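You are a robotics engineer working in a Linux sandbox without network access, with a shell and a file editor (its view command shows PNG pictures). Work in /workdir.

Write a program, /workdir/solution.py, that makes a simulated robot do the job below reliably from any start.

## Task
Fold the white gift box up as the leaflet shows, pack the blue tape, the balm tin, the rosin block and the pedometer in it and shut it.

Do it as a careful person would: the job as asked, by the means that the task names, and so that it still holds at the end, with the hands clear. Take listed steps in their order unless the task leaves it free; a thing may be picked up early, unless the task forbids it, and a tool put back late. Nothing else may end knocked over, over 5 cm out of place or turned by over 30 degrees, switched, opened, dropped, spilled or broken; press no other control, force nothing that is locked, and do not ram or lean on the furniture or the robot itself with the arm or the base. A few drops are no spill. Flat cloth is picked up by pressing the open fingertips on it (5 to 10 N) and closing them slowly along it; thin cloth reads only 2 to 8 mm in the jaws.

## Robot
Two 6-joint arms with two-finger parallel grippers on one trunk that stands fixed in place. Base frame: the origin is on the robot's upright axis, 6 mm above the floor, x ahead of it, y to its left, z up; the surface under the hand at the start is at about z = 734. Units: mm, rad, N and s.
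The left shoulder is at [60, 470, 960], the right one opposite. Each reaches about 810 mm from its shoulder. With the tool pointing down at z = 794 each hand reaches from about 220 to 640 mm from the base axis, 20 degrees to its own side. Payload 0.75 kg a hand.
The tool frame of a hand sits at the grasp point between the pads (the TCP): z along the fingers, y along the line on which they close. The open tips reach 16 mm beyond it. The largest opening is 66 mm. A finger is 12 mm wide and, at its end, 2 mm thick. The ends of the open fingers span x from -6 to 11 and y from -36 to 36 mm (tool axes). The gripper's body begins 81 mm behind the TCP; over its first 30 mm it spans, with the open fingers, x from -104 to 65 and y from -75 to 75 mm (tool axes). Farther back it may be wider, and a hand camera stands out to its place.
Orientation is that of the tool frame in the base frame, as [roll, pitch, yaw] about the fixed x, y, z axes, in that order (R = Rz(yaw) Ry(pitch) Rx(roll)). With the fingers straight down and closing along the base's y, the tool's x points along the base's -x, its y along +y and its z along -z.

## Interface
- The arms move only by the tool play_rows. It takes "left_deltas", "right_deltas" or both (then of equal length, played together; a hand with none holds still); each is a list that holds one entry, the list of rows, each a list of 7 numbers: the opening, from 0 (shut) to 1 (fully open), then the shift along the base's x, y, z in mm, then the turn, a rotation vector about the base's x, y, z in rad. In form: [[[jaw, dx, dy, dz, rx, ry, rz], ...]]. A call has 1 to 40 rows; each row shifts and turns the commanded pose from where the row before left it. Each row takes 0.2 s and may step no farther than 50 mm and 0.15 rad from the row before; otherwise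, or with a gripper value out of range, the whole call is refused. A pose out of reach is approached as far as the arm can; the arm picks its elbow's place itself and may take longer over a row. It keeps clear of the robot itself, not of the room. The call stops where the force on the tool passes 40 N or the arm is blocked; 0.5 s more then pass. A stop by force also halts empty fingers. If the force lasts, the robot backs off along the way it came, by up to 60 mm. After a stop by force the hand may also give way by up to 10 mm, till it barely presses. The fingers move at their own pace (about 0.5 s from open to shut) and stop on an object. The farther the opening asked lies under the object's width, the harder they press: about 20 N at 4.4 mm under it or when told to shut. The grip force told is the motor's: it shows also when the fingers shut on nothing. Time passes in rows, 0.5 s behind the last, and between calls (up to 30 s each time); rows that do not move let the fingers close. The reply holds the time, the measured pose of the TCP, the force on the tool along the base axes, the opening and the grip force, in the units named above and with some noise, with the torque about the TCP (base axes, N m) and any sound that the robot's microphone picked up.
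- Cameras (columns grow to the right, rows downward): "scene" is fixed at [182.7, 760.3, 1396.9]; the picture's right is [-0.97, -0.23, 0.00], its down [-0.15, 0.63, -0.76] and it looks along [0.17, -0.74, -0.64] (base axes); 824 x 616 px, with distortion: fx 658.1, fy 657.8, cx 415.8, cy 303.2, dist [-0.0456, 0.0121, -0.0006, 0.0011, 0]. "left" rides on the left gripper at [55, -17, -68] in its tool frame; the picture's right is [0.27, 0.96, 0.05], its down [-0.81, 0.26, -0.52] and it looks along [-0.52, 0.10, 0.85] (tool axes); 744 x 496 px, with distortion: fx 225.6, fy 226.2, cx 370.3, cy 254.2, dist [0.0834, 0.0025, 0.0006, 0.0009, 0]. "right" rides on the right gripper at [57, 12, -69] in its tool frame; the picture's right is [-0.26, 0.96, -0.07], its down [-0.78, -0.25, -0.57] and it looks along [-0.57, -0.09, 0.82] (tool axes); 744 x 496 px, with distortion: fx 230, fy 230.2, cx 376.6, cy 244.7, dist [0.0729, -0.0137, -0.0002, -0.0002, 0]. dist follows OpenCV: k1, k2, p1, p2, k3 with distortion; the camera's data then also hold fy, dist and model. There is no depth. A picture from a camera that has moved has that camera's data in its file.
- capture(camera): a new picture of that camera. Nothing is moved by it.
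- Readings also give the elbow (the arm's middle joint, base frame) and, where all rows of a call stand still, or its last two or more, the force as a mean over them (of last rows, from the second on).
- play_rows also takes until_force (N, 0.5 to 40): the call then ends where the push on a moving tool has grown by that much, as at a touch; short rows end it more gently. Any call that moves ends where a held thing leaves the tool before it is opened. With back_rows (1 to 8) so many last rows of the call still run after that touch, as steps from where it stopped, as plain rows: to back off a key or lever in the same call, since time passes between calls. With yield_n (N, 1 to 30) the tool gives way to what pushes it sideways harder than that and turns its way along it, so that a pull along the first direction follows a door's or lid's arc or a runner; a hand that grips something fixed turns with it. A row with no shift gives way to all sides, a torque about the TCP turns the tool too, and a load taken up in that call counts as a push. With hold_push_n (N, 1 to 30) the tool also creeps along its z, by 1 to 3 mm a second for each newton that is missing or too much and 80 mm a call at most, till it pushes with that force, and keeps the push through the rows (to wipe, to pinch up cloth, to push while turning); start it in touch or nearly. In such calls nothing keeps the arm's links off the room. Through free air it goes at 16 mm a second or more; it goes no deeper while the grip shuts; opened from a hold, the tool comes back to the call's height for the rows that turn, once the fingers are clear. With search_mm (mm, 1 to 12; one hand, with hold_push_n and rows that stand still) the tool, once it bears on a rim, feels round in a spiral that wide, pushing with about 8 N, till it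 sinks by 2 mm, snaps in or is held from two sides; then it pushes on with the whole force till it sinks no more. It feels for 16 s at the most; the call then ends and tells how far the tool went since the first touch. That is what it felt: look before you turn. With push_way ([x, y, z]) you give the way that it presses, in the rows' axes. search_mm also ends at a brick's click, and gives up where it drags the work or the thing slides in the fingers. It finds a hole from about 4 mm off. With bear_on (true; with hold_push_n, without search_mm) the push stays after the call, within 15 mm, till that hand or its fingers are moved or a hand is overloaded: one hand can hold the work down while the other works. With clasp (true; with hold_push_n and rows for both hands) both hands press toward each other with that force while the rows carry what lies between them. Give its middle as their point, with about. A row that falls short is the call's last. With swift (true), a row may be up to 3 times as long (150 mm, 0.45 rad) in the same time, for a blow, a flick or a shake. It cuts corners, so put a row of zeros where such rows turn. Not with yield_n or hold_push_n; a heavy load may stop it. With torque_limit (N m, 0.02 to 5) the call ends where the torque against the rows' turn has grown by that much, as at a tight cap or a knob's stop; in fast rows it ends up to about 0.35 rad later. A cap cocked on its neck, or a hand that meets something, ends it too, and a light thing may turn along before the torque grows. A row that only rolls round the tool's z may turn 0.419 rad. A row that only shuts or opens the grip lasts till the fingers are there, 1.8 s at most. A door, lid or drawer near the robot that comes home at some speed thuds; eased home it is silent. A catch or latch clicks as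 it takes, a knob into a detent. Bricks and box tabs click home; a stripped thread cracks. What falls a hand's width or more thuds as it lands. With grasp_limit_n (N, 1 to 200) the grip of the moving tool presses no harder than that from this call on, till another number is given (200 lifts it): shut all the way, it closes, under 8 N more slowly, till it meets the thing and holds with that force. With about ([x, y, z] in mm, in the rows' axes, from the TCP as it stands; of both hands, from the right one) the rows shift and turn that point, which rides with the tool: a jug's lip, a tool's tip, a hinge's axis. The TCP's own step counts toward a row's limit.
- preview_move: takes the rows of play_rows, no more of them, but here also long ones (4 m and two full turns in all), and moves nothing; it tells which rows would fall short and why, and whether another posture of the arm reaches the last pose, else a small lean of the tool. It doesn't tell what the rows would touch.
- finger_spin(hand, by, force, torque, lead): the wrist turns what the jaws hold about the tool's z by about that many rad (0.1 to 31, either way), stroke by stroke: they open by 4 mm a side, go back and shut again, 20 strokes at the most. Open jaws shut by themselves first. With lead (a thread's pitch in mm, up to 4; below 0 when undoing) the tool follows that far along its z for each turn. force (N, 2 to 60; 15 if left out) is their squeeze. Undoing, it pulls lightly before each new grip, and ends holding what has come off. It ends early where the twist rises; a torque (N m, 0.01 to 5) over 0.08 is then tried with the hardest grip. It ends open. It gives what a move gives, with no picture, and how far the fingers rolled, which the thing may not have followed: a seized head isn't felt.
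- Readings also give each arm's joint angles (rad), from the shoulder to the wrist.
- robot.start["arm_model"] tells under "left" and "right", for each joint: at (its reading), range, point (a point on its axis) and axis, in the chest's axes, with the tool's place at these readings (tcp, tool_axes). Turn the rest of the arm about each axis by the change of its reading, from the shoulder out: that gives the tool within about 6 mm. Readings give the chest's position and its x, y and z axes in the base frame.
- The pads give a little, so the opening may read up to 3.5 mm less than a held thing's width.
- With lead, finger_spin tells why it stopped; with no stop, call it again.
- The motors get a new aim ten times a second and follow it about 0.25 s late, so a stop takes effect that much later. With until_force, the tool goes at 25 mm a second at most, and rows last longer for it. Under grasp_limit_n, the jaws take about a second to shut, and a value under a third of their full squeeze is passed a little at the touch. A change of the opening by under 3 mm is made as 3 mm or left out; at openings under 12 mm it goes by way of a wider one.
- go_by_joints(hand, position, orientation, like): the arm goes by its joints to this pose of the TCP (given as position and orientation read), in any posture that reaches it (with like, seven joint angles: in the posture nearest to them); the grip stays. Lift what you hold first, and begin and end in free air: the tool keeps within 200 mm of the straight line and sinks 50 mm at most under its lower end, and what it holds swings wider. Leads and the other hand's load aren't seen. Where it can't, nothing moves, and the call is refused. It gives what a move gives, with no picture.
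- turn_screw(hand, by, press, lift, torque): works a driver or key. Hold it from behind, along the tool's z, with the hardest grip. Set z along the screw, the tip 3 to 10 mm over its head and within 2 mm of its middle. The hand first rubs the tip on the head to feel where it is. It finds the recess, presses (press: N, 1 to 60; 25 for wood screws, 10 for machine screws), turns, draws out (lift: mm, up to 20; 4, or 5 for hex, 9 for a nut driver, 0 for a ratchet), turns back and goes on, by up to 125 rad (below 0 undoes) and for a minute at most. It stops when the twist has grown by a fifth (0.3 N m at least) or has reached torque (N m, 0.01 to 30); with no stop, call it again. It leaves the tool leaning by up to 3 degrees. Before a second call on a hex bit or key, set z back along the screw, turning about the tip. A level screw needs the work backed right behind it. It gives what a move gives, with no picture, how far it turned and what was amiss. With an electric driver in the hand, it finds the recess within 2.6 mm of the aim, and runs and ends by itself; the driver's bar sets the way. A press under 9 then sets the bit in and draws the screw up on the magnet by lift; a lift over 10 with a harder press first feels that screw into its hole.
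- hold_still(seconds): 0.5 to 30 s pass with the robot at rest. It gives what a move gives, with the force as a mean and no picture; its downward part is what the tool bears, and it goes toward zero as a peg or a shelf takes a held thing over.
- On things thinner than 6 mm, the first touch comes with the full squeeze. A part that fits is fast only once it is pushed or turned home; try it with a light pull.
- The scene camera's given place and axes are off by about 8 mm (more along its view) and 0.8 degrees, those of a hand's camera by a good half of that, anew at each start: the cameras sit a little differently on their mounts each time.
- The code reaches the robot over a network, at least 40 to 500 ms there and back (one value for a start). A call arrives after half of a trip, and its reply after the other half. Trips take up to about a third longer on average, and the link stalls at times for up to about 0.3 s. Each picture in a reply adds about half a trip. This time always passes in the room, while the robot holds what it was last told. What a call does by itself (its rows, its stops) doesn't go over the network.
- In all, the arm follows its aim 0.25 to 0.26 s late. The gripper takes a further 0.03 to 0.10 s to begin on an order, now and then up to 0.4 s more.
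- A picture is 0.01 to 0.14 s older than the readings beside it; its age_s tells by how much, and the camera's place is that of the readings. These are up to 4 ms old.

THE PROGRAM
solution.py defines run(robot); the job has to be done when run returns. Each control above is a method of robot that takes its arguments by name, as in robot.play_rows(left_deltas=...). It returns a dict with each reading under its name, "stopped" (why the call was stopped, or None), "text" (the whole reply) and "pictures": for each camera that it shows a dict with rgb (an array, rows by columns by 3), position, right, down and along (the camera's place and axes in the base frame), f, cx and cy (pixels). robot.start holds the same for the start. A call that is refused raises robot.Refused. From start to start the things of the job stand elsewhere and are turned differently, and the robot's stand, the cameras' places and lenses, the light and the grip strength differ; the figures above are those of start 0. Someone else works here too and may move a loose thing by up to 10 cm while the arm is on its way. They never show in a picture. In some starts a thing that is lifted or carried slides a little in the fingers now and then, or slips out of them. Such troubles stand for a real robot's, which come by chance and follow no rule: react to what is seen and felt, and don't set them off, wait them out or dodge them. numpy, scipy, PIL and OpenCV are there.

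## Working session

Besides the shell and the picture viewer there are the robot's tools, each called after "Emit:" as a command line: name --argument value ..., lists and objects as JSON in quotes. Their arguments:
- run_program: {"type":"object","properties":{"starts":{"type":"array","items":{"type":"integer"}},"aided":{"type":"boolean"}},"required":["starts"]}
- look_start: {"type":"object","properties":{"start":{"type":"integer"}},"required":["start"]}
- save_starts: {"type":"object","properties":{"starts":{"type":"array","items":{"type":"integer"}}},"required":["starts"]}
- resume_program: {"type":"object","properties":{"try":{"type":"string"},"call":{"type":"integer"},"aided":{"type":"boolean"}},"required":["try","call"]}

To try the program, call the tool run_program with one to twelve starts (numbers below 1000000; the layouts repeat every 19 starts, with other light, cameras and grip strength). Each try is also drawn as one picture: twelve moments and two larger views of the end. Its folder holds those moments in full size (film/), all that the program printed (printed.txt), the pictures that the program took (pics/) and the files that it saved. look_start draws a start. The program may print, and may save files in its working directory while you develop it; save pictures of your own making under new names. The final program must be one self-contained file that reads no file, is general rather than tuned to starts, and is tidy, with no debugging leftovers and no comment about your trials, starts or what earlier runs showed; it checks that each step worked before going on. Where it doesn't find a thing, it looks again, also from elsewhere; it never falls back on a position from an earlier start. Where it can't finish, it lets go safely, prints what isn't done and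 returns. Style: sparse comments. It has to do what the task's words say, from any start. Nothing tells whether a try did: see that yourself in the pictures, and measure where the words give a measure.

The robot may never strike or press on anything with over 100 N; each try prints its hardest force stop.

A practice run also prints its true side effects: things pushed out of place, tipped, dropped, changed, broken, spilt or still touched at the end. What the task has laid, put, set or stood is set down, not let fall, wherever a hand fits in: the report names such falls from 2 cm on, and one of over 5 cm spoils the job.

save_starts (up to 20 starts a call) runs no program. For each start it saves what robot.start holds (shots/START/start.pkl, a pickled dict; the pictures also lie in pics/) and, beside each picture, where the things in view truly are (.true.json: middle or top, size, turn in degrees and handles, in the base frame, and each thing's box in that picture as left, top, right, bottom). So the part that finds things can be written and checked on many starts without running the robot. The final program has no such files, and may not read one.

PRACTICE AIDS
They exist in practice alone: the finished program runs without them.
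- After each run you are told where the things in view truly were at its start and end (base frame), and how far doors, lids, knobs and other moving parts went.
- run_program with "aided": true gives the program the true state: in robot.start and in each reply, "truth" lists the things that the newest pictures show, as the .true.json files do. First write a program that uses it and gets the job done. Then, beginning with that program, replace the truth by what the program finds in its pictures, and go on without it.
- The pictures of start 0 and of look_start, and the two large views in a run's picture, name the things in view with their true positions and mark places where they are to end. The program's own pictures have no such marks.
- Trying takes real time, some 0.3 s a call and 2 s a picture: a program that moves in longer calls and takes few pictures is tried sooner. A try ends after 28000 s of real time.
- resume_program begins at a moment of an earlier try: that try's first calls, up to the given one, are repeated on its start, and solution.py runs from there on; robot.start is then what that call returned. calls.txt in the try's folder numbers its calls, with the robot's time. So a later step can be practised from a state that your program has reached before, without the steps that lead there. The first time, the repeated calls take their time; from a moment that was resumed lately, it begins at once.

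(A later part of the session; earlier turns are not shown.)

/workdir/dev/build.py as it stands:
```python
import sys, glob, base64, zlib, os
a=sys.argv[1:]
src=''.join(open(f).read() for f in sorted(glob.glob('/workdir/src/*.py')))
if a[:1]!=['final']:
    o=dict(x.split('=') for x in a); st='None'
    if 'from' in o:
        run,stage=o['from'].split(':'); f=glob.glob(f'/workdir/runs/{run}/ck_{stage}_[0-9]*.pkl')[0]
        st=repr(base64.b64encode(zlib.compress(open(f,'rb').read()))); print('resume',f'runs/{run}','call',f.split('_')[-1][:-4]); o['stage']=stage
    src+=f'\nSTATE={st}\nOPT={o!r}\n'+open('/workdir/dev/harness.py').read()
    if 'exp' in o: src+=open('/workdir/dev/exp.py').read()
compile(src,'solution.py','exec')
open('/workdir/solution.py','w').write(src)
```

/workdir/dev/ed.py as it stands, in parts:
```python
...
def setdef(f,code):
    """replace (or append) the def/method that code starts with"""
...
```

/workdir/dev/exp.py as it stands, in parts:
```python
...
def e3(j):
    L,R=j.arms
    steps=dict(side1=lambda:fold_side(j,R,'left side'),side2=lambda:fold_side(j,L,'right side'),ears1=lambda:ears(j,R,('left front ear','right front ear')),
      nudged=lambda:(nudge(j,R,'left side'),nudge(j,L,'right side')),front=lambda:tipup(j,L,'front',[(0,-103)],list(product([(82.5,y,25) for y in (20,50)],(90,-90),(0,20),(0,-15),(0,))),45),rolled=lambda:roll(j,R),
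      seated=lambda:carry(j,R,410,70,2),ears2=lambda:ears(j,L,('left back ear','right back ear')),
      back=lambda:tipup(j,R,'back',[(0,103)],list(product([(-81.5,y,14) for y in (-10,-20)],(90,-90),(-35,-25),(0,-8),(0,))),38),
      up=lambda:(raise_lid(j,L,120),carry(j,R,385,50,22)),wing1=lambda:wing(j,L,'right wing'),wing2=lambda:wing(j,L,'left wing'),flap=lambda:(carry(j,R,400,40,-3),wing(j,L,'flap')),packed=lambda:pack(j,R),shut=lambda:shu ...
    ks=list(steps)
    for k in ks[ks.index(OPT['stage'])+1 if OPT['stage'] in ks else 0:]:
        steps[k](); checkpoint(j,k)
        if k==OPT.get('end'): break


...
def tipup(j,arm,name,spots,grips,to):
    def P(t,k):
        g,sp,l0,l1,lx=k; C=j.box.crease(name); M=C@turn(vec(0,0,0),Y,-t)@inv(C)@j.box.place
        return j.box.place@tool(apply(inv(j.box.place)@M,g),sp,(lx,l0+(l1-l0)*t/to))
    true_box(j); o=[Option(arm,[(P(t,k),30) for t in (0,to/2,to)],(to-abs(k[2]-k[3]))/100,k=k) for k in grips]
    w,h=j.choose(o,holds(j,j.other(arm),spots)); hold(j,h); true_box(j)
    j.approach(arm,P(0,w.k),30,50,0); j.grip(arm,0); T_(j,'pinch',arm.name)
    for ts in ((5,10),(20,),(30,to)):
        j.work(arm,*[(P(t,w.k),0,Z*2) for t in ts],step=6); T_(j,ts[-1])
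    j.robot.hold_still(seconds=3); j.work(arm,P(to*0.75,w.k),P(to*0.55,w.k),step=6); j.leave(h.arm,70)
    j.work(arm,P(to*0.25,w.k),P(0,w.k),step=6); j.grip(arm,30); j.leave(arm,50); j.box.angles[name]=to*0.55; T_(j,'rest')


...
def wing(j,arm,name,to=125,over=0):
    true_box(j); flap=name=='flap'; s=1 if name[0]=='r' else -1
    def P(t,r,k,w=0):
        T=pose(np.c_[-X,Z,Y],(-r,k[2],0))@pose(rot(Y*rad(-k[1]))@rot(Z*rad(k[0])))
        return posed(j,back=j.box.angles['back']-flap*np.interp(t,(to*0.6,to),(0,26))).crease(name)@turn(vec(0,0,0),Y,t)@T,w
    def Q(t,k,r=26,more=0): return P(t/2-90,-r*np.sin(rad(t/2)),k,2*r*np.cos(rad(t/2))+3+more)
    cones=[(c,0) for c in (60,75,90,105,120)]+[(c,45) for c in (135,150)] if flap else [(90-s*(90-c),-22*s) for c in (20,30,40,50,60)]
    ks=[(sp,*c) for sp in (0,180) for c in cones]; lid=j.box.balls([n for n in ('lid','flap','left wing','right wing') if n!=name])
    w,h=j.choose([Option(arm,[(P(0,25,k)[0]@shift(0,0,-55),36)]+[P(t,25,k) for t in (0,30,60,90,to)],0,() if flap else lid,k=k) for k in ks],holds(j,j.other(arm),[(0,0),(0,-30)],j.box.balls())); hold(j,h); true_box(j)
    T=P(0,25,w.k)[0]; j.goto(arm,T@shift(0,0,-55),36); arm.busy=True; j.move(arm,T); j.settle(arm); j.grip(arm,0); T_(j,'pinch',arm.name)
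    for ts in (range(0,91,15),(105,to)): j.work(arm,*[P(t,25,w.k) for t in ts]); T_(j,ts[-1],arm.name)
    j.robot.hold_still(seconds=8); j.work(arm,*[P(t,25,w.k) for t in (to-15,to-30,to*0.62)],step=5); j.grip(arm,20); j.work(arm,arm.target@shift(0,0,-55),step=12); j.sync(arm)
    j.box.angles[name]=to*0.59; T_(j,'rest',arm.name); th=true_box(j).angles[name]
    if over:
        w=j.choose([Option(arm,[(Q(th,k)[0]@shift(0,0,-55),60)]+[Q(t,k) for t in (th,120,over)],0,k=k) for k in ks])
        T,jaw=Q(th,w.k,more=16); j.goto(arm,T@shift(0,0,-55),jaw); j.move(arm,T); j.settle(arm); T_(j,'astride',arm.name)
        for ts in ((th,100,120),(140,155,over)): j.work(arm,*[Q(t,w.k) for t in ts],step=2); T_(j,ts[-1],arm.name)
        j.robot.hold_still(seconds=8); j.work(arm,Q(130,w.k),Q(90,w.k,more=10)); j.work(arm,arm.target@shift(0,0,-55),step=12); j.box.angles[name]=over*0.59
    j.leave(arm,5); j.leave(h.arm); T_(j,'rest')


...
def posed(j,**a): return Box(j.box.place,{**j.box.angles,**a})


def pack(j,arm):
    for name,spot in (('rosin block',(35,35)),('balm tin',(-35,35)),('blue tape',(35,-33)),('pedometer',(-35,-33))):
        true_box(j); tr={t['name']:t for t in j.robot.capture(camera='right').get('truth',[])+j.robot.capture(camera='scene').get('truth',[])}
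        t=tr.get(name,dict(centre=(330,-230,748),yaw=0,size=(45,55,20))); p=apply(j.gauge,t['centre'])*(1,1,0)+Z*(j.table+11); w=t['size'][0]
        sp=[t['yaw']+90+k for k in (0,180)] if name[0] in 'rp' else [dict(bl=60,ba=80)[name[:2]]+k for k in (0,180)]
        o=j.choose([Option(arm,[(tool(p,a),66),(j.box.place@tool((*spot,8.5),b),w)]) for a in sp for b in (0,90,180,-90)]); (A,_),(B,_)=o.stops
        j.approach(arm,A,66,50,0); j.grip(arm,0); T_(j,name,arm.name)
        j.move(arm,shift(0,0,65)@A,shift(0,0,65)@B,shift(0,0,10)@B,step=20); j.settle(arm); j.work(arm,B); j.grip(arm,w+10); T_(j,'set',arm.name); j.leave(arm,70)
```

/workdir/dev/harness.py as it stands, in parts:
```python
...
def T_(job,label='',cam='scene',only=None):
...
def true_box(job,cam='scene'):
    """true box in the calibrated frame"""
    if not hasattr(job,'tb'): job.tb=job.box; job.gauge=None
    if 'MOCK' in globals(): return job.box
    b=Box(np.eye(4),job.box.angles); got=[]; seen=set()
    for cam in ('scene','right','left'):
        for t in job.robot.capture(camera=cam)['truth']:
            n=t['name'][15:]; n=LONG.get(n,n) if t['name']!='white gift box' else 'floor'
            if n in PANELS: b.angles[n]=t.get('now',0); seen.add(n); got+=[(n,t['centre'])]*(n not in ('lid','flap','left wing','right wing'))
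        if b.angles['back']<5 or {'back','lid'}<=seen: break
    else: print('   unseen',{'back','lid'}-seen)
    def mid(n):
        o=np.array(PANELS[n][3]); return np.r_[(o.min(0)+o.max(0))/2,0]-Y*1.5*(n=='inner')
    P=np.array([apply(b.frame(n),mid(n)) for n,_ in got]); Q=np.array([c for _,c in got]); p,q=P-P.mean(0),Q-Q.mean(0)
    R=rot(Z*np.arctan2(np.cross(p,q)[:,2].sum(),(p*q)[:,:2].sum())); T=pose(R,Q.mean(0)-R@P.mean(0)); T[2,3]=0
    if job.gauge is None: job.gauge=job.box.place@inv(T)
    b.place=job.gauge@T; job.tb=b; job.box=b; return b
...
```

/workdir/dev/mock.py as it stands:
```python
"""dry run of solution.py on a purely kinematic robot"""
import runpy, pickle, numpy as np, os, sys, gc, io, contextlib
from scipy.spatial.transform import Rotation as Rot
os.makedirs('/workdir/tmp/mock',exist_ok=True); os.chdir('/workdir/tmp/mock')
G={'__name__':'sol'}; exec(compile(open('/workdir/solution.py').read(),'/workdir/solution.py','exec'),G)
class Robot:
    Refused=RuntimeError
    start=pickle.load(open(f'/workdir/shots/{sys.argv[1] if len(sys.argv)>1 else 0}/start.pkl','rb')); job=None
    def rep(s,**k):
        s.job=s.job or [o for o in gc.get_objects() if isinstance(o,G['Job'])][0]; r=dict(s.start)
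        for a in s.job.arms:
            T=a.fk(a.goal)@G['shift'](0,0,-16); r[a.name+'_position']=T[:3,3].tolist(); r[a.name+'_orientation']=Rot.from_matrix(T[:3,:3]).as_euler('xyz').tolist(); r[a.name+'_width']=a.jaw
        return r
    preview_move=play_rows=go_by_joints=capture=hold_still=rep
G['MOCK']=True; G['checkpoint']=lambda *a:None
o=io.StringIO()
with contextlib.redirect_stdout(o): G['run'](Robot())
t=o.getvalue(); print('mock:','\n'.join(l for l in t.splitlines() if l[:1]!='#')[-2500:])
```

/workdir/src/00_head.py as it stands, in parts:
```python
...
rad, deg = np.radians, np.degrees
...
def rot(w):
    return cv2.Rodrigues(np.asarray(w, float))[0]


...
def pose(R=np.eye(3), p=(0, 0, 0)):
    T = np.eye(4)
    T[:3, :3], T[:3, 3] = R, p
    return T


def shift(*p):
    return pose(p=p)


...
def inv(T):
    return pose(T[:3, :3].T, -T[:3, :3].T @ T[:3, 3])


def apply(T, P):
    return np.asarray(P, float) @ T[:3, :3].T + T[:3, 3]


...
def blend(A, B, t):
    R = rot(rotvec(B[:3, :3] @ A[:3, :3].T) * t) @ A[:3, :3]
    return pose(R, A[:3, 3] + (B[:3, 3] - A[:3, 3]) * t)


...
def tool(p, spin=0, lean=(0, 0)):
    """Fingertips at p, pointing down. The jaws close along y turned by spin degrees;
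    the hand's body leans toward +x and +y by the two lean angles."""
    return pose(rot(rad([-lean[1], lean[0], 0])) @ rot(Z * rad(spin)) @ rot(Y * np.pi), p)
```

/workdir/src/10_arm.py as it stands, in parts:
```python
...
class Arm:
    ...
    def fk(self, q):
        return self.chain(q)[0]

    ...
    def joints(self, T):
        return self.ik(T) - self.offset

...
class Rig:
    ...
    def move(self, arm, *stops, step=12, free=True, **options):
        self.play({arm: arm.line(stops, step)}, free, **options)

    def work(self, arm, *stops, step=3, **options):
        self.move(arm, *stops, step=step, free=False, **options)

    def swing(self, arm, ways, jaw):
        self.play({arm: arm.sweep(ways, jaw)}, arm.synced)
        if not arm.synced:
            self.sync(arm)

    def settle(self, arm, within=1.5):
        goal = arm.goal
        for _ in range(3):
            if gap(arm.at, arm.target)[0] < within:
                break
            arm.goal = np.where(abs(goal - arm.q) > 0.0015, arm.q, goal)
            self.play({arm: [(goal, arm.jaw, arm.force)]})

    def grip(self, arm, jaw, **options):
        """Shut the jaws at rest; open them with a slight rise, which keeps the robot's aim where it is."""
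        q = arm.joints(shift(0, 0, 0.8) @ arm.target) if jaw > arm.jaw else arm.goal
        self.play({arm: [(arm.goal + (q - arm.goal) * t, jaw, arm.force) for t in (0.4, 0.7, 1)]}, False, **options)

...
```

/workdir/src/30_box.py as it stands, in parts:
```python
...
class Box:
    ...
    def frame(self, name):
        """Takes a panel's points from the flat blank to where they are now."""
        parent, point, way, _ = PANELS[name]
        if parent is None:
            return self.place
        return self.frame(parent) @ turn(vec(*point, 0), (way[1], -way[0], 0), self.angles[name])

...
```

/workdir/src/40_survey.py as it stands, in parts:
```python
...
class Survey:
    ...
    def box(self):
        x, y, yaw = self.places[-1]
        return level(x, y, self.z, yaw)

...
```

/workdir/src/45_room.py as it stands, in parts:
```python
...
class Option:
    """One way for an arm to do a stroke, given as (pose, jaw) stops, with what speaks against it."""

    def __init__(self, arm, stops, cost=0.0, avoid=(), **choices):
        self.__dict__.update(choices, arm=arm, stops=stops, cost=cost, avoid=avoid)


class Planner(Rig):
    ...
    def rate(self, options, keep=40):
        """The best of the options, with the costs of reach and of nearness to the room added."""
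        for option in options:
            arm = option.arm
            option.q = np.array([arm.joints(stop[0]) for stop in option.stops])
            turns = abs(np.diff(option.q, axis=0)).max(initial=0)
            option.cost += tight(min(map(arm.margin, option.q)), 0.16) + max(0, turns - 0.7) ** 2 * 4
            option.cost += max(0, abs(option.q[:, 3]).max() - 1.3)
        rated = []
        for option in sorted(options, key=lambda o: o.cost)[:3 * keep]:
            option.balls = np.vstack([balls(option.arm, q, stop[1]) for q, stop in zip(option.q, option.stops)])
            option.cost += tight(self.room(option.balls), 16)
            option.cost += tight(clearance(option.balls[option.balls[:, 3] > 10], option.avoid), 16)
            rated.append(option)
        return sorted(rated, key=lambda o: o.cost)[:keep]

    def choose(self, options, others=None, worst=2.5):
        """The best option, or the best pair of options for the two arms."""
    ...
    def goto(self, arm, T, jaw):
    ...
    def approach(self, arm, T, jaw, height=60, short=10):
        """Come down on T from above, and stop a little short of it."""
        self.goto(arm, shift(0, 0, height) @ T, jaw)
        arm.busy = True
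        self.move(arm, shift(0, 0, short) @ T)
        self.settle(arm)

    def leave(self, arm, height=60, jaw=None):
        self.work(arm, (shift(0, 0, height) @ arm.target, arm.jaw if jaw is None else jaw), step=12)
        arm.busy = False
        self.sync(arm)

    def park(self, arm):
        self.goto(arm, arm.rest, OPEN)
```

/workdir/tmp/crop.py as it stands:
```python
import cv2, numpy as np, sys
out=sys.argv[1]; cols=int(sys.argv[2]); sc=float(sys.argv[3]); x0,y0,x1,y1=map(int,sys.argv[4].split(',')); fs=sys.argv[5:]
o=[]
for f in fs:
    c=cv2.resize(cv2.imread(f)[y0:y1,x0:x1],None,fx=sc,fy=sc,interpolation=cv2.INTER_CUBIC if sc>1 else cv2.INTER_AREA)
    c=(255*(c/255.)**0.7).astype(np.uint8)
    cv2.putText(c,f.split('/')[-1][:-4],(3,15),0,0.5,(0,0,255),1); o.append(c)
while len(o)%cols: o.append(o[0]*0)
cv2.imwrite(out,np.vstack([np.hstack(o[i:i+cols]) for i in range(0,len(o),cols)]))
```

Emit:
resume_program --try "runs/051_start0" --call 547 --aided true

```text
start 0: the program ran to its end; ended at 1247 s after 5 calls; force stops 0; side effects: none; picture: runs/052_start0/film.png
truly, at the start (base frame, mm): white gift box middle [390.0, 57.0, 735.0], turned -14.0 degrees; blue tape middle [272.0, -260.0, 748.0], turned 16.0 degrees; white gift box inside top [391.0, 58.0, 737.0], turned -14.0 degrees; balm tin middle [288.0, -204.0, 748.0], turned -5.0 degrees; rosin block middle [359.0, -218.0, 748.0], turned 115.0 degrees; pedometer middle [374.0, -292.0, 747.0], turned 23.0 degrees; white gift box left front ear middle [261.0, -28.0, 735.0], turned to -0.0 degrees (shut 90.0, open 0.0); white gift box front wall middle [364.0, -51.0, 735.0], turned to -0.0 degrees (shut 90.0, open 0.0); white gift box left side middle [288.0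, 81.0, 735.0], turned to 0.0 degrees (shut 90.0, open 0.0); white gift box wall top middle [358.0, -78.0, 735.0], turned to -0.0 degrees (shut 90.0, open 0.0); white gift box inner wall middle [352.0, -104.0, 735.0], turned to 0.0 degrees (shut 90.0, open 0.0); gift goods tray middle [313.0, -247.0, 739.0], turned -92.0 degrees; white gift box right front ear middle [467.0, -77.0, 735.0], turned to -0.0 degrees (shut 90.0, open 0.0); white gift box left back ear middle [314.0, 188.0, 735.0], turned to 0.0 degrees (shut 90.0, open 0.0); white gift box right side middle [493.0, 32.0, 735.0], turned to 0.0 degrees (shut 90.0, open 0.0); white gift box back wall middle [416.0, 164.0, 735.0], turned to -0.0 degrees (shut 90.0, open 0.0)
truly, at the end (base frame, mm): white gift box middle [399.0, 33.0, 735.0], turned -1.0 degrees; blue tape middle [272.0, -260.0, 748.0], turned 16.0 degrees; white gift box inside top [399.0, 35.0, 737.0], turned -1.0 degrees; balm tin middle [288.0, -204.0, 748.0], turned -5.0 degrees; rosin block middle [359.0, -218.0, 748.0], turned 115.0 degrees; pedometer middle [374.0, -292.0, 747.0], turned 23.0 degrees; white gift box right side middle [480.0, 32.0, 759.0], turned to 89.1 degrees (shut 90.0, open 0.0); white gift box wall top middle [398.0, -50.0, 783.0], turned to 86.2 degrees (shut 90.0, open 0.0); white gift box inner wall middle [398.0, -46.0, 760.0], turned to 92.9 degrees (shut 90.0, open 0.0); white gift box left side middle [317.0, 34.0, 759.0], turned to 89.1 degrees (shut 90.0, open 0.0); white gift box right back ear middle [454.0, 117.0, 759.0], turned to 88.0 degrees (shut 90.0, open 0.0); white gift box front wall middle [398.0, -54.0, 759.0], turned to 89.4 degrees (shut 90.0, open 0.0); white gift box left back ear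 middle [344.0, 119.0, 759.0], turned to 86.6 degrees (shut 90.0, open 0.0); white gift box back wall middle [400.0, 142.0, 745.0], turned to 25.5 degrees (shut 90.0, open 0.0); white gift box lid flap middle [401.0, 287.0, 872.0], turned to 73.5 degrees (shut 90.0, open 0.0); white gift box lid middle [401.0, 229.0, 805.0], turned to 11.3 degrees (shut 90.0, open 0.0)
truly, parts that move: white gift box left front ear turns from 90 (shut) to 0 (open) degrees: -0 at the start, -0 to 89.6 on the way, 89.6 at the end; white gift box front wall turns from 90 (shut) to 0 (open) degrees: -0 at the start, -0 to 89.6 on the way, 89.4 at the end; white gift box left side turns from 90 (shut) to 0 (open) degrees: 0 at the start, 0 to 89.2 on the way, 89.1 at the end; white gift box wall top turns from 90 (shut) to 0 (open) degrees: -0 at the start, -0 to 87.1 on the way, 86.2 at the end; white gift box inner wall turns from 90 (shut) to 0 (open) degrees: 0 at the start, 0 to 93.4 on the way, 92.9 at the end; white gift box right front ear turns from 90 (shut) to 0 (open) degrees: -0 at the start, -0 to 89.6 on the way, 89.6 at the end; white gift box left back ear turns from 90 (shut) to 0 (open) degrees: 0 at the start, 0 to 86.8 on the way, 86.6 at the end; white gift box right side turns from 90 (shut) to 0 (open) degrees: 0 at the start, 0 to 89.2 on the way, 89.1 at the end
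cost 10.41 | r j2 -0.22 q3 0.0 room 61 
File "e3:986 > <lambda>:983 > pack:1111 > choose:903 Failed('no room')
```

```bash
cd /workdir && dev/p <<'EOF'
sub('dev/exp.py',"[(tool(p,a),66),(j.box.place@tool((*spot,8.5),b),w)]) for a in sp for b in (0,90,180,-90)]","[(tool(p,a)@pose(rot(Y*l)),66),(j.box.place@tool((*spot,8.5),b)@pose(rot(Y*l)),w)],l*l) for a in sp for b in (0,90,180,-90) for l in rad([0,-15,15,-25,25,-35,35])]")
setdef('dev/exp.py','''
def shut(j):
    L,R=j.arms; b=true_box(j); b0,l0=b.angles['back'],b.angles['lid']
    def P(back,lid,r,k,off=0):
        p=apply(inv(j.box.place)@posed(j,back=back,lid=lid).frame('lid'),(0,134.4+r,-3-off))
        return j.box.place@tool(p,k[0],(k[1],np.interp(back+lid,(40,90,150),(70,50,15)))),0
    path=[(b0,l0,150,25),(b0+10,l0,150,0),(60,15,130,0),(75,20,90,0),(85,25,50,0),(90,35,45,0),(90,50,45,0),(90,62,45,0),(90,70,45,0)]
    S=lambda y,z,k:(j.box.place@tool((0,y-2,z),k[0],(k[1],-k[2])),0)
    w,h=j.choose([Option(L,[P(*s[:3],k,s[3]) for s in path],(k[1]/60)**2,k=k) for k in product((0,180),(0,-15,15,-30))],
      [Option(R,[S(-88,38,k),S(-72,54,k)],(k[1]/60)**2,k=k) for k in product((0,180),(0,-15,-30),(35,45))])
    j.approach(R,*S(-96,38,h.k),40,0); j.work(R,S(-89,38,h.k))
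    j.goto(L,*P(*path[0][:3],w.k,50)); L.busy=True
    for s in path: j.work(L,P(*s[:3],w.k,s[3]),step=5); T_(j,s[:2],'scene')
    j.work(R,S(-100,40,h.k),S(-100,55,h.k)); T_(j,'clear')
    j.work(R,S(-76,55,h.k)); T_(j,'tuck')
    for l in (76,82): j.work(L,P(90,l,45,w.k)+(-Z*6,)); T_(j,l)
    j.work(R,S(-100,58,h.k)); j.work(L,P(90,90,45,w.k)+(-Z*8,)); T_(j,90)
    j.work(R,S(-100,85,h.k),S(-60,85,h.k),S(-60,50,h.k),S(-60,50,h.k)+(-Z*15,),step=5); T_(j,'press'); j.robot.hold_still(seconds=15)
    j.leave(L); j.leave(R); j.box.angles.update(back=90,lid=90); j.park(L); j.robot.hold_still(seconds=5); T_(j,'rest',only='B lid flap Lw Rw')
''')
EOF
python3 dev/build.py exp=e3 from=051_start0:flap && python3 dev/mock.py
```

```text
resume runs/051_start0 call 547
mock: cost 2.77 | r j1 0.11 q3 1.5 room 49 
File "e3:986 > <lambda>:983 > pack:1111 > choose:903 Failed('no room')
```

```bash
cd /workdir && dev/p <<'EOF'
sub('src/45_room.py',"cost=0.0, avoid=(), **choices):\n        self.__dict__.update(choices, arm=arm, stops=stops, cost=cost, avoid=avoid)","cost=0.0, avoid=(), smooth=True, **choices):\n        self.__dict__.update(choices, arm=arm, stops=stops, cost=cost, avoid=avoid, smooth=smooth)",
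"max(0, turns - 0.7) ** 2 * 4","max(0, turns - 0.7) ** 2 * 4 * option.smooth")
sub('dev/exp.py',"w)],l*l)","w)],l*l,smooth=False)","j.move(arm,shift(0,0,65)@A,shift(0,0,65)@B,shift(0,0,10)@B,step=20); j.settle(arm);","j.move(arm,shift(0,0,65)@A); j.swing(arm,[arm.joints(shift(0,0,75)@B)],0); j.move(arm,shift(0,0,10)@B); j.settle(arm);")
EOF
python3 dev/build.py exp=e3 from=051_start0:flap && python3 dev/mock.py
```

```text
resume runs/051_start0 call 547
mock: cost 0.45 | r j1 0.11 q3 0.6 room 49 
cost 0.16 | r j1 0.11 q3 0.5 room 54 
cost 0.07 | r j1 0.18 q3 0.2 room 75 
cost 0.05 | l j4 0.53 q3 1.3 room 60 (0, 0) | r j4 0.32 q3 1.0 room 80 (0, 0, 35) | apart 62
```

Emit:
resume_program --try "runs/051_start0" --call 547 --aided true

```text
start 0: the program ran to its end; ended at 1277 s after 20 calls; force stops 0; side effects: none; picture: runs/053_start0/film.png
truly, at the start (base frame, mm): white gift box middle [390.0, 57.0, 735.0], turned -14.0 degrees; blue tape middle [272.0, -260.0, 748.0], turned 16.0 degrees; white gift box inside top [391.0, 58.0, 737.0], turned -14.0 degrees; balm tin middle [288.0, -204.0, 748.0], turned -5.0 degrees; rosin block middle [359.0, -218.0, 748.0], turned 115.0 degrees; pedometer middle [374.0, -292.0, 747.0], turned 23.0 degrees; white gift box left front ear middle [261.0, -28.0, 735.0], turned to -0.0 degrees (shut 90.0, open 0.0); white gift box front wall middle [364.0, -51.0, 735.0], turned to -0.0 degrees (shut 90.0, open 0.0); white gift box left side middle [288.0, 81.0, 735.0], turned to 0.0 degrees (shut 90.0, open 0.0); white gift box wall top middle [358.0, -78.0, 735.0], turned to -0.0 degrees (shut 90.0, open 0.0); white gift box inner wall middle [352.0, -104.0, 735.0], turned to 0.0 degrees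 (shut 90.0, open 0.0); gift goods tray middle [313.0, -247.0, 739.0], turned -92.0 degrees; white gift box right front ear middle [467.0, -77.0, 735.0], turned to -0.0 degrees (shut 90.0, open 0.0); white gift box left back ear middle [314.0, 188.0, 735.0], turned to 0.0 degrees (shut 90.0, open 0.0); white gift box right side middle [493.0, 32.0, 735.0], turned to 0.0 degrees (shut 90.0, open 0.0); white gift box back wall middle [416.0, 164.0, 735.0], turned to -0.0 degrees (shut 90.0, open 0.0)
truly, at the end (base frame, mm): white gift box middle [429.0, 193.0, 735.0], turned 19.0 degrees; blue tape middle [272.0, -260.0, 748.0], turned 16.0 degrees; white gift box inside top [429.0, 194.0, 737.0], turned 19.0 degrees; balm tin middle [288.0, -204.0, 748.0], turned -5.0 degrees; rosin block middle [434.0, 65.0, 744.0], turned -1.0 degrees; pedometer middle [374.0, -292.0, 747.0], turned 23.0 degrees; white gift box wall top middle [457.0, 114.0, 783.0], turned to 86.2 degrees (shut 90.0, open 0.0); white gift box left front ear middle [407.0, 97.0, 760.0], turned to 89.6 degrees (shut 90.0, open 0.0); white gift box front wall middle [458.0, 111.0, 759.0], turned to 89.4 degrees (shut 90.0, open 0.0); white gift box inner wall middle [455.0, 117.0, 760.0], turned to 92.9 degrees (shut 90.0, open 0.0); white gift box right front ear middle [506.0, 131.0, 760.0], turned to 89.6 degrees (shut 90.0, open 0.0); white gift box left side middle [352.0, 166.0, 759.0], turned to 89.1 degrees (shut 90.0, open 0.0); white gift box right side middle [507.0, 219.0, 759.0], turned to 89.1 degrees (shut 90.0, open 0.0); white gift box left back ear middle [350.0, 255.0, 759.0], turned to 86.5 degrees (shut 90.0, open 0.0); white gift box left lid wing middle [289.0, 344.0, 819.0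], turned to 72.2 degrees (shut 90.0, open 0.0); white gift box right back ear middle [454.0, 290.0, 759.0], turned to 87.9 degrees (shut 90.0, open 0.0)
truly, parts that move: white gift box left front ear turns from 90 (shut) to 0 (open) degrees: -0 at the start, -0 to 89.6 on the way, 89.6 at the end; white gift box front wall turns from 90 (shut) to 0 (open) degrees: -0 at the start, -0 to 89.4 on the way, 89.4 at the end; white gift box left side turns from 90 (shut) to 0 (open) degrees: 0 at the start, 0 to 89.1 on the way, 89.1 at the end; white gift box wall top turns from 90 (shut) to 0 (open) degrees: -0 at the start, -0 to 86.2 on the way, 86.2 at the end; white gift box inner wall turns from 90 (shut) to 0 (open) degrees: 0 at the start, 0 to 92.9 on the way, 92.9 at the end; white gift box right front ear turns from 90 (shut) to 0 (open) degrees: -0 at the start, -0 to 89.6 on the way, 89.6 at the end; white gift box left back ear turns from 90 (shut) to 0 (open) degrees: 0 at the start, 0 to 86.6 on the way, 86.5 at the end; white gift box right side turns from 90 (shut) to 0 (open) degrees: 0 at the start, 0 to 89.1 on the way, 89.1 at the end
#554 rosin block: flap=74 F=89 lid=11 T=86 I=93 Lw=72 Rw=73 B=26 Lb=87 B(399,33,735,-1,0) r(-36,-251,8.3)e(1,1,-1)w44g20F(-0,-1,0)8
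#560 set: Ls=89 Rs=89 Rb=88 B(429,193,735,19,0) r(35,36,9.1)e(-0,1,-0)w55g0F(-0,-1,1)17
   unseen {'lid', 'back'}
cost 5.74 | r j2 -0.22 q3 0.0 room 17 
File "e3:986 > <lambda>:983 > pack:1111 > choose:903 Failed('no room')
```

```bash
cd /workdir && dev/p <<'EOF'
sub('dev/exp.py',"j.swing(arm,[arm.joints(shift(0,0,75)@B)],0);","j.swing(arm,[arm.joints(pose(arm.fk(o.q[0]+(o.q[1]-o.q[0])*t+arm.offset)[:3,:3],blend(A,B,t)[:3,3]+Z*68)) for t in np.linspace(0.1,1,8)],0);")
EOF
python3 dev/build.py exp=e3 from=051_start0:flap && python3 dev/mock.py
```

```text
resume runs/051_start0 call 547
mock: cost 0.45 | r j1 0.11 q3 0.6 room 49 
cost 0.16 | r j1 0.11 q3 0.5 room 54 
cost 0.07 | r j1 0.18 q3 0.2 room 75 
cost 0.05 | l j4 0.53 q3 1.3 room 60 (0, 0) | r j4 0.32 q3 1.0 room 80 (0, 0, 35) | apart 62
```

Emit:
resume_program --try "runs/051_start0" --call 547 --aided true

```text
start 0: the program ran to its end; ended at 1496 s after 121 calls; force stops 0; side effects: gift pedometer was dropped, not set down; pedometer was let fall 6 cm into its place; picture: runs/054_start0/film.png
truly, at the start (base frame, mm): white gift box middle [390.0, 57.0, 735.0], turned -14.0 degrees; blue tape middle [272.0, -260.0, 748.0], turned 16.0 degrees; white gift box inside top [391.0, 58.0, 737.0], turned -14.0 degrees; balm tin middle [288.0, -204.0, 748.0], turned -5.0 degrees; rosin block middle [359.0, -218.0, 748.0], turned 115.0 degrees; pedometer middle [374.0, -292.0, 747.0], turned 23.0 degrees; white gift box left front ear middle [261.0, -28.0, 735.0], turned to -0.0 degrees (shut 90.0, open 0.0); white gift box front wall middle [364.0, -51.0, 735.0], turned to -0.0 degrees (shut 90.0, open 0.0); white gift box left side middle [288.0, 81.0, 735.0], turned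 to 0.0 degrees (shut 90.0, open 0.0); white gift box wall top middle [358.0, -78.0, 735.0], turned to -0.0 degrees (shut 90.0, open 0.0); white gift box inner wall middle [352.0, -104.0, 735.0], turned to 0.0 degrees (shut 90.0, open 0.0); gift goods tray middle [313.0, -247.0, 739.0], turned -92.0 degrees; white gift box right front ear middle [467.0, -77.0, 735.0], turned to -0.0 degrees (shut 90.0, open 0.0); white gift box left back ear middle [314.0, 188.0, 735.0], turned to 0.0 degrees (shut 90.0, open 0.0); white gift box right side middle [493.0, 32.0, 735.0], turned to 0.0 degrees (shut 90.0, open 0.0); white gift box back wall middle [416.0, 164.0, 735.0], turned to -0.0 degrees (shut 90.0, open 0.0)
truly, at the end (base frame, mm): white gift box middle [408.0, -20.0, 735.0], turned 2.0 degrees; blue tape middle [444.0, -59.0, 747.0], turned -129.0 degrees; white gift box inside top [408.0, -18.0, 737.0], turned 2.0 degrees; balm tin middle [374.0, 15.0, 747.0], turned -173.0 degrees; rosin block middle [441.0, 14.0, 747.0], turned 1.0 degrees; pedometer middle [371.0, -310.0, 750.0], turned 54.0 degrees; white gift box wall top middle [411.0, -104.0, 783.0], turned to 86.2 degrees (shut 90.0, open 0.0); white gift box inner wall middle [411.0, -100.0, 760.0], turned to 93.0 degrees (shut 90.0, open 0.0); white gift box front wall middle [411.0, -107.0, 759.0], turned to 89.4 degrees (shut 90.0, open 0.0); white gift box left front ear middle [358.0, -105.0, 760.0], turned to 89.6 degrees (shut 90.0, open 0.0); white gift box left side middle [326.0, -23.0, 759.0], turned to 88.9 degrees (shut 90.0, open 0.0); white gift box right side middle [490.0, -18.0, 759.0], turned to 88.9 degrees (shut 90.0, open 0.0); white gift box left back ear middle [351.0, 63.0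, 760.0], turned to 86.8 degrees (shut 90.0, open 0.0); white gift box right back ear middle [461.0, 66.0, 760.0], turned to 88.2 degrees (shut 90.0, open 0.0); white gift box back wall middle [405.0, 84.0, 752.0], turned to 44.4 degrees (shut 90.0, open 0.0); white gift box lid middle [403.0, 136.0, 843.0], turned to 20.2 degrees (shut 90.0, open 0.0)
truly, parts that move: white gift box left front ear turns from 90 (shut) to 0 (open) degrees: -0 at the start, -0 to 90.8 on the way, 89.6 at the end; white gift box front wall turns from 90 (shut) to 0 (open) degrees: -0 at the start, -0 to 90.5 on the way, 89.4 at the end; white gift box left side turns from 90 (shut) to 0 (open) degrees: 0 at the start, 0 to 89.1 on the way, 88.9 at the end; white gift box wall top turns from 90 (shut) to 0 (open) degrees: -0 at the start, -0 to 86.2 on the way, 86.2 at the end; white gift box inner wall turns from 90 (shut) to 0 (open) degrees: 0 at the start, 0 to 93 on the way, 93 at the end; white gift box right front ear turns from 90 (shut) to 0 (open) degrees: -0 at the start, -0 to 89.6 on the way, 89.6 at the end; white gift box left back ear turns from 90 (shut) to 0 (open) degrees: 0 at the start, 0 to 103.5 on the way, 86.8 at the end; white gift box right side turns from 90 (shut) to 0 (open) degrees: 0 at the start, 0 to 89.1 on the way, 88.9 at the end
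,1,0) r(-35,37,11.3)e(-0,2,2)w59g0F(1,1,-1)29
   [ 579 go_by_joints refused it found no way there; nothing moved ]
   unseen {'lid'}
#592 blue tape:  B(400,30,735,1,0) r(-132,-289,7.8)e(-1,-0,-2)w44g20F(1,-0,3)6
#599 set:  B(402,29,735,2,0) r(35,-32,9.5)e(0,1,0)w56g0F(0,0,-0)8
#608 pedometer:  B(402,29,735,2,0) r(-39,-321,8.1)e(-1,-1,-1)w39g20F(-1,0,3)8
   [ 609 stopped in row 8 (right hand): the held thing left the tool; the commanded pose is now the measured one ]
#616 set: Lf=90 B(402,29,735,2,0) r(-36,-35,9.0)e(-1,-2,-0)w50g0F(-0,1,0)13
   unseen {'lid'}
#630 (24.6, 11.1):  B(402,29,735,2,0) l(0,268,85.7)e(0,-0,1)w0g15F(0,-1,0)14 r(-1,-91,37.3)e(-1,0,-1)w0g16F(0,0,0)14
#632 (34.6, 11.1): B=34 B(402,29,735,2,0) l(-1,233,132.9)e(-1,0,0)w0g16F(-1,1,-0)14 r(-1,-91,37.2)e(-1,0,-1)w0g16F(0,0,1)14
#634 (60, 15): lid=17 B=59 B(402,29,735,2,0) l(-0,147,166.6)e(-0,0,0)w0g15F(0,-1,0)8 r(-1,-91,37.2)e(-1,0,-1)w0g15F(0,0,1)13
#636 (75, 20): lid=19 B=75 B(402,29,735,2,0) l(-0,95,134.7)e(-0,1,-1)w0g16F(-0,-1,1)13 r(-1,-91,37.2)e(-1,0,-1)w0g16F(0,0,1)14
#638 (85, 25): B=86 Rb=89 Lb=89 B(402,26,735,2,0) l(-1,77,95.7)e(-1,0,0)w0g16F(-1,-1,0)14 r(-1,-91,37.2)e(-1,0,-1)w0g16F(0,0,1)13
#640 (90, 35): lid=28 B=90 B(402,26,735,2,0) l(1,64,88.3)e(1,1,2)w0g16F(-1,-2,-2)17 r(-1,-91,37.2)e(-1,0,-1)w0g16F(0,0,1)13
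#642 (90, 50): lid=41 B(402,26,735,2,0) l(1,55,82.4)e(1,1,3)w0g16F(-1,-2,-2)20 r(-1,-91,37.2)e(-1,0,-1)w0g16F(0,0,1)14
#644 (90, 62): Lf=91 Rb=92 Lb=92 B(405,24,735,1,0) l(5,52,81.8)e(5,4,10)w0g15F(-2,-7,-9)28 r(0,-92,37.0)e(0,-1,-1)w0g15F(0,2,-0)14
#646 (90, 70): Rb=100 Lb=99 B(407,22,735,0,0) l(7,50,81.7)e(7,5,16)w0g15F(-4,-9,-13)32 r(2,-94,36.6)e(2,-3,-1)w0g15F(0,4,-1)15
#648 clear: Lf=90 Rb=104 Lb=104 B(407,18,735,0,0) l(7,46,82.0)e(7,1,16)w0g16F(-4,-5,-12)23 r(-2,-103,54.2)e(-2,-1,-1)w0g16F(-0,1,0)11
#650 tuck:  B(407,18,735,0,0) l(7,46,82.0)e(7,1,16)w0g15F(-4,-5,-12)23 r(-1,-79,55.1)e(-1,-1,0)w0g16F(0,1,-1)13
#652 76: Rb=102 Lb=102 B(407,14,735,0,0) l(7,45,78.6)e(7,1,17)w0g16F(-3,-6,-19)24 r(-1,-79,55.1)e(-1,-1,0)w0g16F(0,0,-1)14
#654 82: Rb=100 Lb=100 B(408,6,735,0,0) l(6,43,72.8)e(6,1,16)w0g16F(-2,-6,-19)29 r(-1,-79,55.0)e(-1,-1,-0)w0g16F(0,0,-0)13
#657 90:  B(408,2,735,1,0) l(7,41,69.7)e(7,-0,19)w0g16F(-2,-6,-23)30 r(0,-101,58.7)e(0,1,1)w0g16F(0,-0,-0)18
#659 press:  B(409,1,735,1,0) l(8,42,68.3)e(8,-0,18)w0g15F(-3,-5,-21)28 r(-8,-73,30.5)e(-8,-11,-20)w0g16F(-0,4,-4)6
#667 rest: Lb=87 Rb=88 B=44 lid=20 B(408,-20,735,2,0) r(-0,-62,111.1)e(0,-0,0)w0g16F(0,0,-0)8
```

```bash
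cd /workdir && ls runs/054_start0 runs/054_start0/pics | tr '\n' ' ' | sed 's/[0-9]*_[a-z]*.json//g'; head -12 runs/054_start0/printed.txt; f=$(ls runs/054_start0/pics/*scene.png | tail -12 | head -8); python3 tmp/crop.py tmp/a.png 4 1.3 290,100,560,380 $f
```

```text
runs/054_start0: calls.txt ck_packed_618.pkl ck_shut_667.pkl film film.png pics printed.txt servo.pkl solution.py  runs/054_start0/pics:  623_scene.png  624_scene.png  625_right.png  626_scene.png  630_right.png  636_right.png  639_scene.png  640_right.png  641_scene.png  648_right.png  654_right.png  657_scene.png  658_right.png  659_left.png  660_right.png  661_scene.png  669_right.png  676_right.png  679_scene.png  680_right.png  681_scene.png  685_right.png  693_right.png  696_scene.png  697_right.png  698_left.png  707_scene.png  709_scene.png  711_scene.png  713_scene.png  715_scene.png  717_scene.png  719_scene.png  721_scene.png  723_scene.png  725_scene.png  727_scene.png  729_scene.png  731_scene.png  734_scene.png  736_scene.png  744_scene.png #554 rosin block: flap=74 F=89 lid=11 T=86 Lw=72 Rw=73 I=93 B=26 Lb=87 B(399,33,735,-1,0) r(-37,-252,9.1)e(0,0,-0)w44g20F(0,-0,0)9
#560 set: Rs=89 Rb=88 Rf=90 Ls=89 B(405,31,735,1,0) r(34,36,9.6)e(-1,1,0)w55g0F(0,-1,0)23
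#572 balm tin:  B(405,31,735,1,0) r(-123,-234,10.9)e(-1,-1,1)w47g20F(1,0,-2)6
#578 set:  B(400,30,735,1,0) r(-35,37,11.3)e(-0,2,2)w59g0F(1,1,-1)29
   [ 579 go_by_joints refused it found no way there; nothing moved ]
   unseen {'lid'}
#592 blue tape:  B(400,30,735,1,0) r(-132,-289,7.8)e(-1,-0,-2)w44g20F(1,-0,3)6
#599 set:  B(402,29,735,2,0) r(35,-32,9.5)e(0,1,0)w56g0F(0,0,-0)8
#608 pedometer:  B(402,29,735,2,0) r(-39,-321,8.1)e(-1,-1,-1)w39g20F(-1,0,3)8
   [ 609 stopped in row 8 (right hand): the held thing left the tool; the commanded pose is now the measured one ]
#616 set: Lf=90 B(402,29,735,2,0) r(-36,-35,9.0)e(-1,-2,-0)w50g0F(-0,1,0)13
   unseen {'lid'}
```

View /workdir/tmp/a.png

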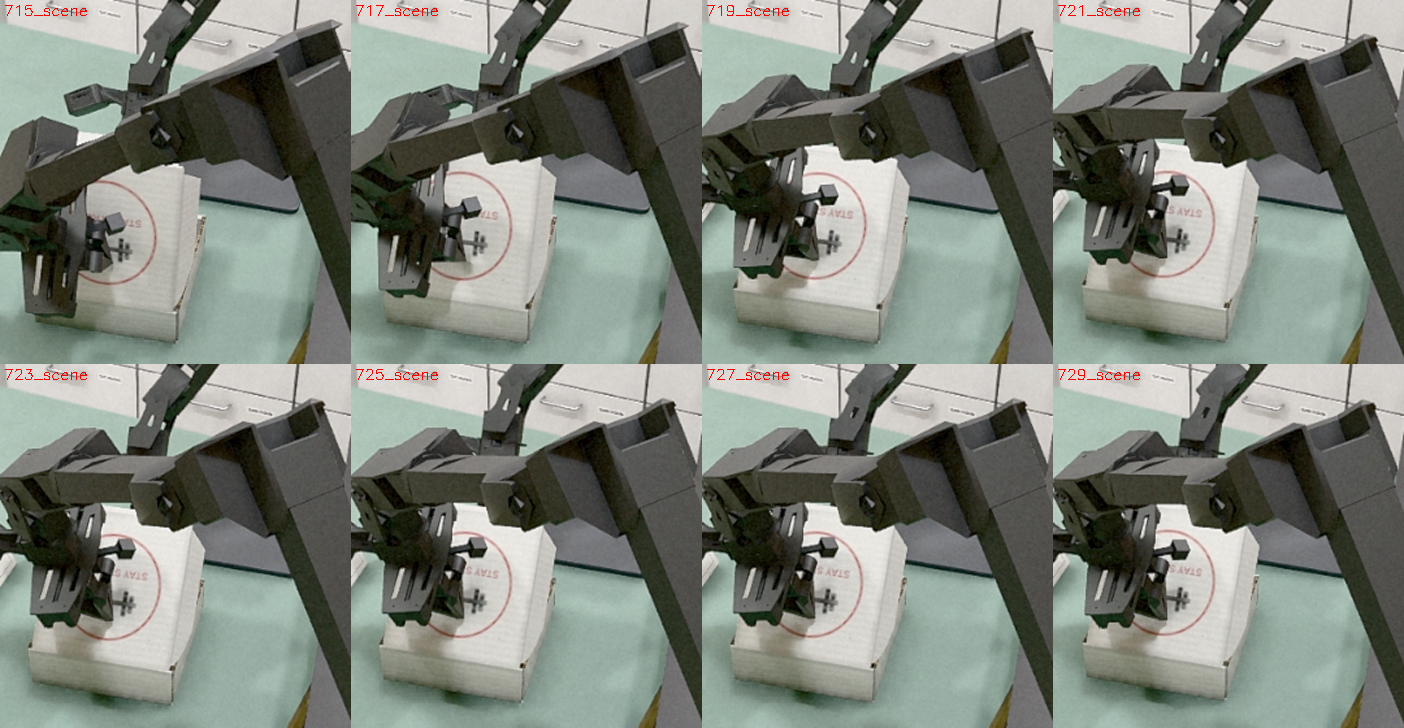

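```bash
cd /workdir && dev/p <<'EOF'
sub('dev/exp.py',"wing(j,L,'right wing')","wing(j,L,'right wing',over=163)","wing(j,L,'left wing')","wing(j,L,'left wing',over=163)",
"j.approach(arm,A,66,50,0); j.grip(arm,0); T_(j,name,arm.name)","j.approach(arm,A,66,50,0); j.grip(arm,0)"," T_(j,'set',arm.name);","",
"for ts in (range(0,91,15),(105,to)): j.work(arm,*[P(t,25,w.k) for t in ts]); T_(j,ts[-1],arm.name)","j.work(arm,*[P(t,25,w.k) for t in np.linspace(0,to,9)])"," T_(j,'pinch',arm.name)\n    j.work(arm,*[P(t,25","\n    j.work(arm,*[P(t,25")
sub('dev/harness.py',"    else: print('   unseen',{'back','lid'}-seen)\n","")
EOF
python3 dev/build.py exp=e3 from=050_start0:up && python3 dev/mock.py
```

```text
resume runs/050_start0 call 439
mock: cost 0.04 | l j4 0.34 q3 0.8 room 91 (180, 50, -22) | r j1 0.16 q3 0.4 room 70 (0, -30, -90, 20, -50) | apart 35
cost 0.05 | l j4 0.73 q3 1.4 room 106 (180, 20, -22)
cost 0.05 | l j2 0.63 q3 1.3 room 15 (0, 130, 22) | r j1 0.19 q3 0.0 room 75 (0, 0, -135, 20, 0) | apart 35
cost 4.39 | l j2 0.07 q3 2.8 room -10 (0, 150, 22)
File "e3:985 > <lambda>:982 > wing:1089 > choose:902 Failed('no room')
```

```bash
cd /workdir && dev/p <<'EOF'
sub('dev/exp.py',"for t in (th,120,over)],0,k=k) for k in ks])","for t in (th,100,130,over)],0,k=k) for k in (ks if flap else product((0,180),[90-s*(90-c) for c in (0,10,20,35,50)],(-26*s,)))])")
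EOF
python3 dev/build.py exp=e3 from=050_start0:up end=wing2 && python3 dev/station.py 370/400/430,20/60,0/8/15/22
```

```text
resume runs/050_start0 call 439
(370, 20, 0) wing1 1.0/0.0 wing2 0.9/0.0 
(370, 20, 8) wing1 0.1/0.0 wing2 0.3/0.0 
(370, 20, 15) wing1 0.0/0.0 wing2 0.1/0.0 
(370, 20, 22) wing1 0.0/0.0 wing2 0.0/0.6 
(370, 60, 0) wing1 1.0/0.0 wing2 3.4/0.0 
(370, 60, 8) wing1 0.2/0.0 wing2 1.2/0.0 
(370, 60, 15) wing1 0.0/0.0 wing2 0.2/0.0 
(370, 60, 22) wing1 0.0/0.0 wing2 0.1/0.2 
(400, 20, 0) wing1 1.2/0.0 wing2 1.4/0.0 
(400, 20, 8) wing1 0.2/0.0 wing2 0.5/0.0 
(400, 20, 15) wing1 0.0/0.0 wing2 0.2/0.0 
(400, 20, 22) wing1 0.0/0.0 wing2 0.0/0.2 
(400, 60, 0) wing1 1.0/0.0 wing2 2.3/0.0 
(400, 60, 8) wing1 0.2/0.0 wing2 0.7/0.0 
(400, 60, 15) wing1 0.2/0.0 wing2 0.4/0.0 
(400, 60, 22) wing1 0.1/0.0 wing2 0.1/0.0 
(430, 20, 0) wing1 1.3/0.0 wing2 1.9/0.0 
(430, 20, 8) wing1 1.0/0.0 wing2 0.7/0.0 
(430, 20, 15) wing1 0.2/0.0 wing2 0.3/0.0 
(430, 20, 22) wing1 0.0/0.0 wing2 0.1/0.0 
(430, 60, 0) wing1 1.6/0.0 wing2 2.8/0.0 
(430, 60, 8) wing1 1.2/0.0 wing2 1.2/0.0 
(430, 60, 15) wing1 0.3/0.0 wing2 0.5/0.0 
(430, 60, 22) wing1 0.1/0.0 wing2 0.3/0.0 
```

```bash
cd /workdir && dev/p <<'EOF'
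sub('dev/exp.py',"for t in (th,100,130,over)],0,k=k)","for t in (th,100,130,over)],((abs(k[1]-90)-55)/60)**2,k=k)")
EOF
python3 dev/build.py exp=e3 from=050_start0:up && python3 dev/mock.py
```

```text
resume runs/050_start0 call 439
mock: cost 0.04 | l j4 0.34 q3 0.8 room 91 (180, 50, -22) | r j1 0.16 q3 0.4 room 70 (0, -30, -90, 20, -50) | apart 35
cost 0.11 | l j4 0.74 q3 1.3 room 107 (180, 20, -26)
cost 0.05 | l j2 0.63 q3 1.3 room 15 (0, 130, 22) | r j1 0.19 q3 0.0 room 75 (0, 0, -135, 20, 0) | apart 35
cost 0.45 | l j4 0.11 q3 1.0 room 52 (180, 180, 26)
cost 0.00 | r j1 0.16 q3 0.0 room 115 
cost 0.04 | l j1 0.31 q3 0.7 room 86 (180, 90, 0) | r j1 0.19 q3 0.0 room 71 (0, 0, -45, 20, 0) | apart 29
cost 0.58 | r j1 0.09 q3 0.6 room 49 
cost 0.19 | r j1 0.18 q3 0.3 room 66 
cost 0.07 | r j1 0.15 q3 0.2 room 75 
cost 0.03 | r j1 0.13 q3 0.0 room 60 
```

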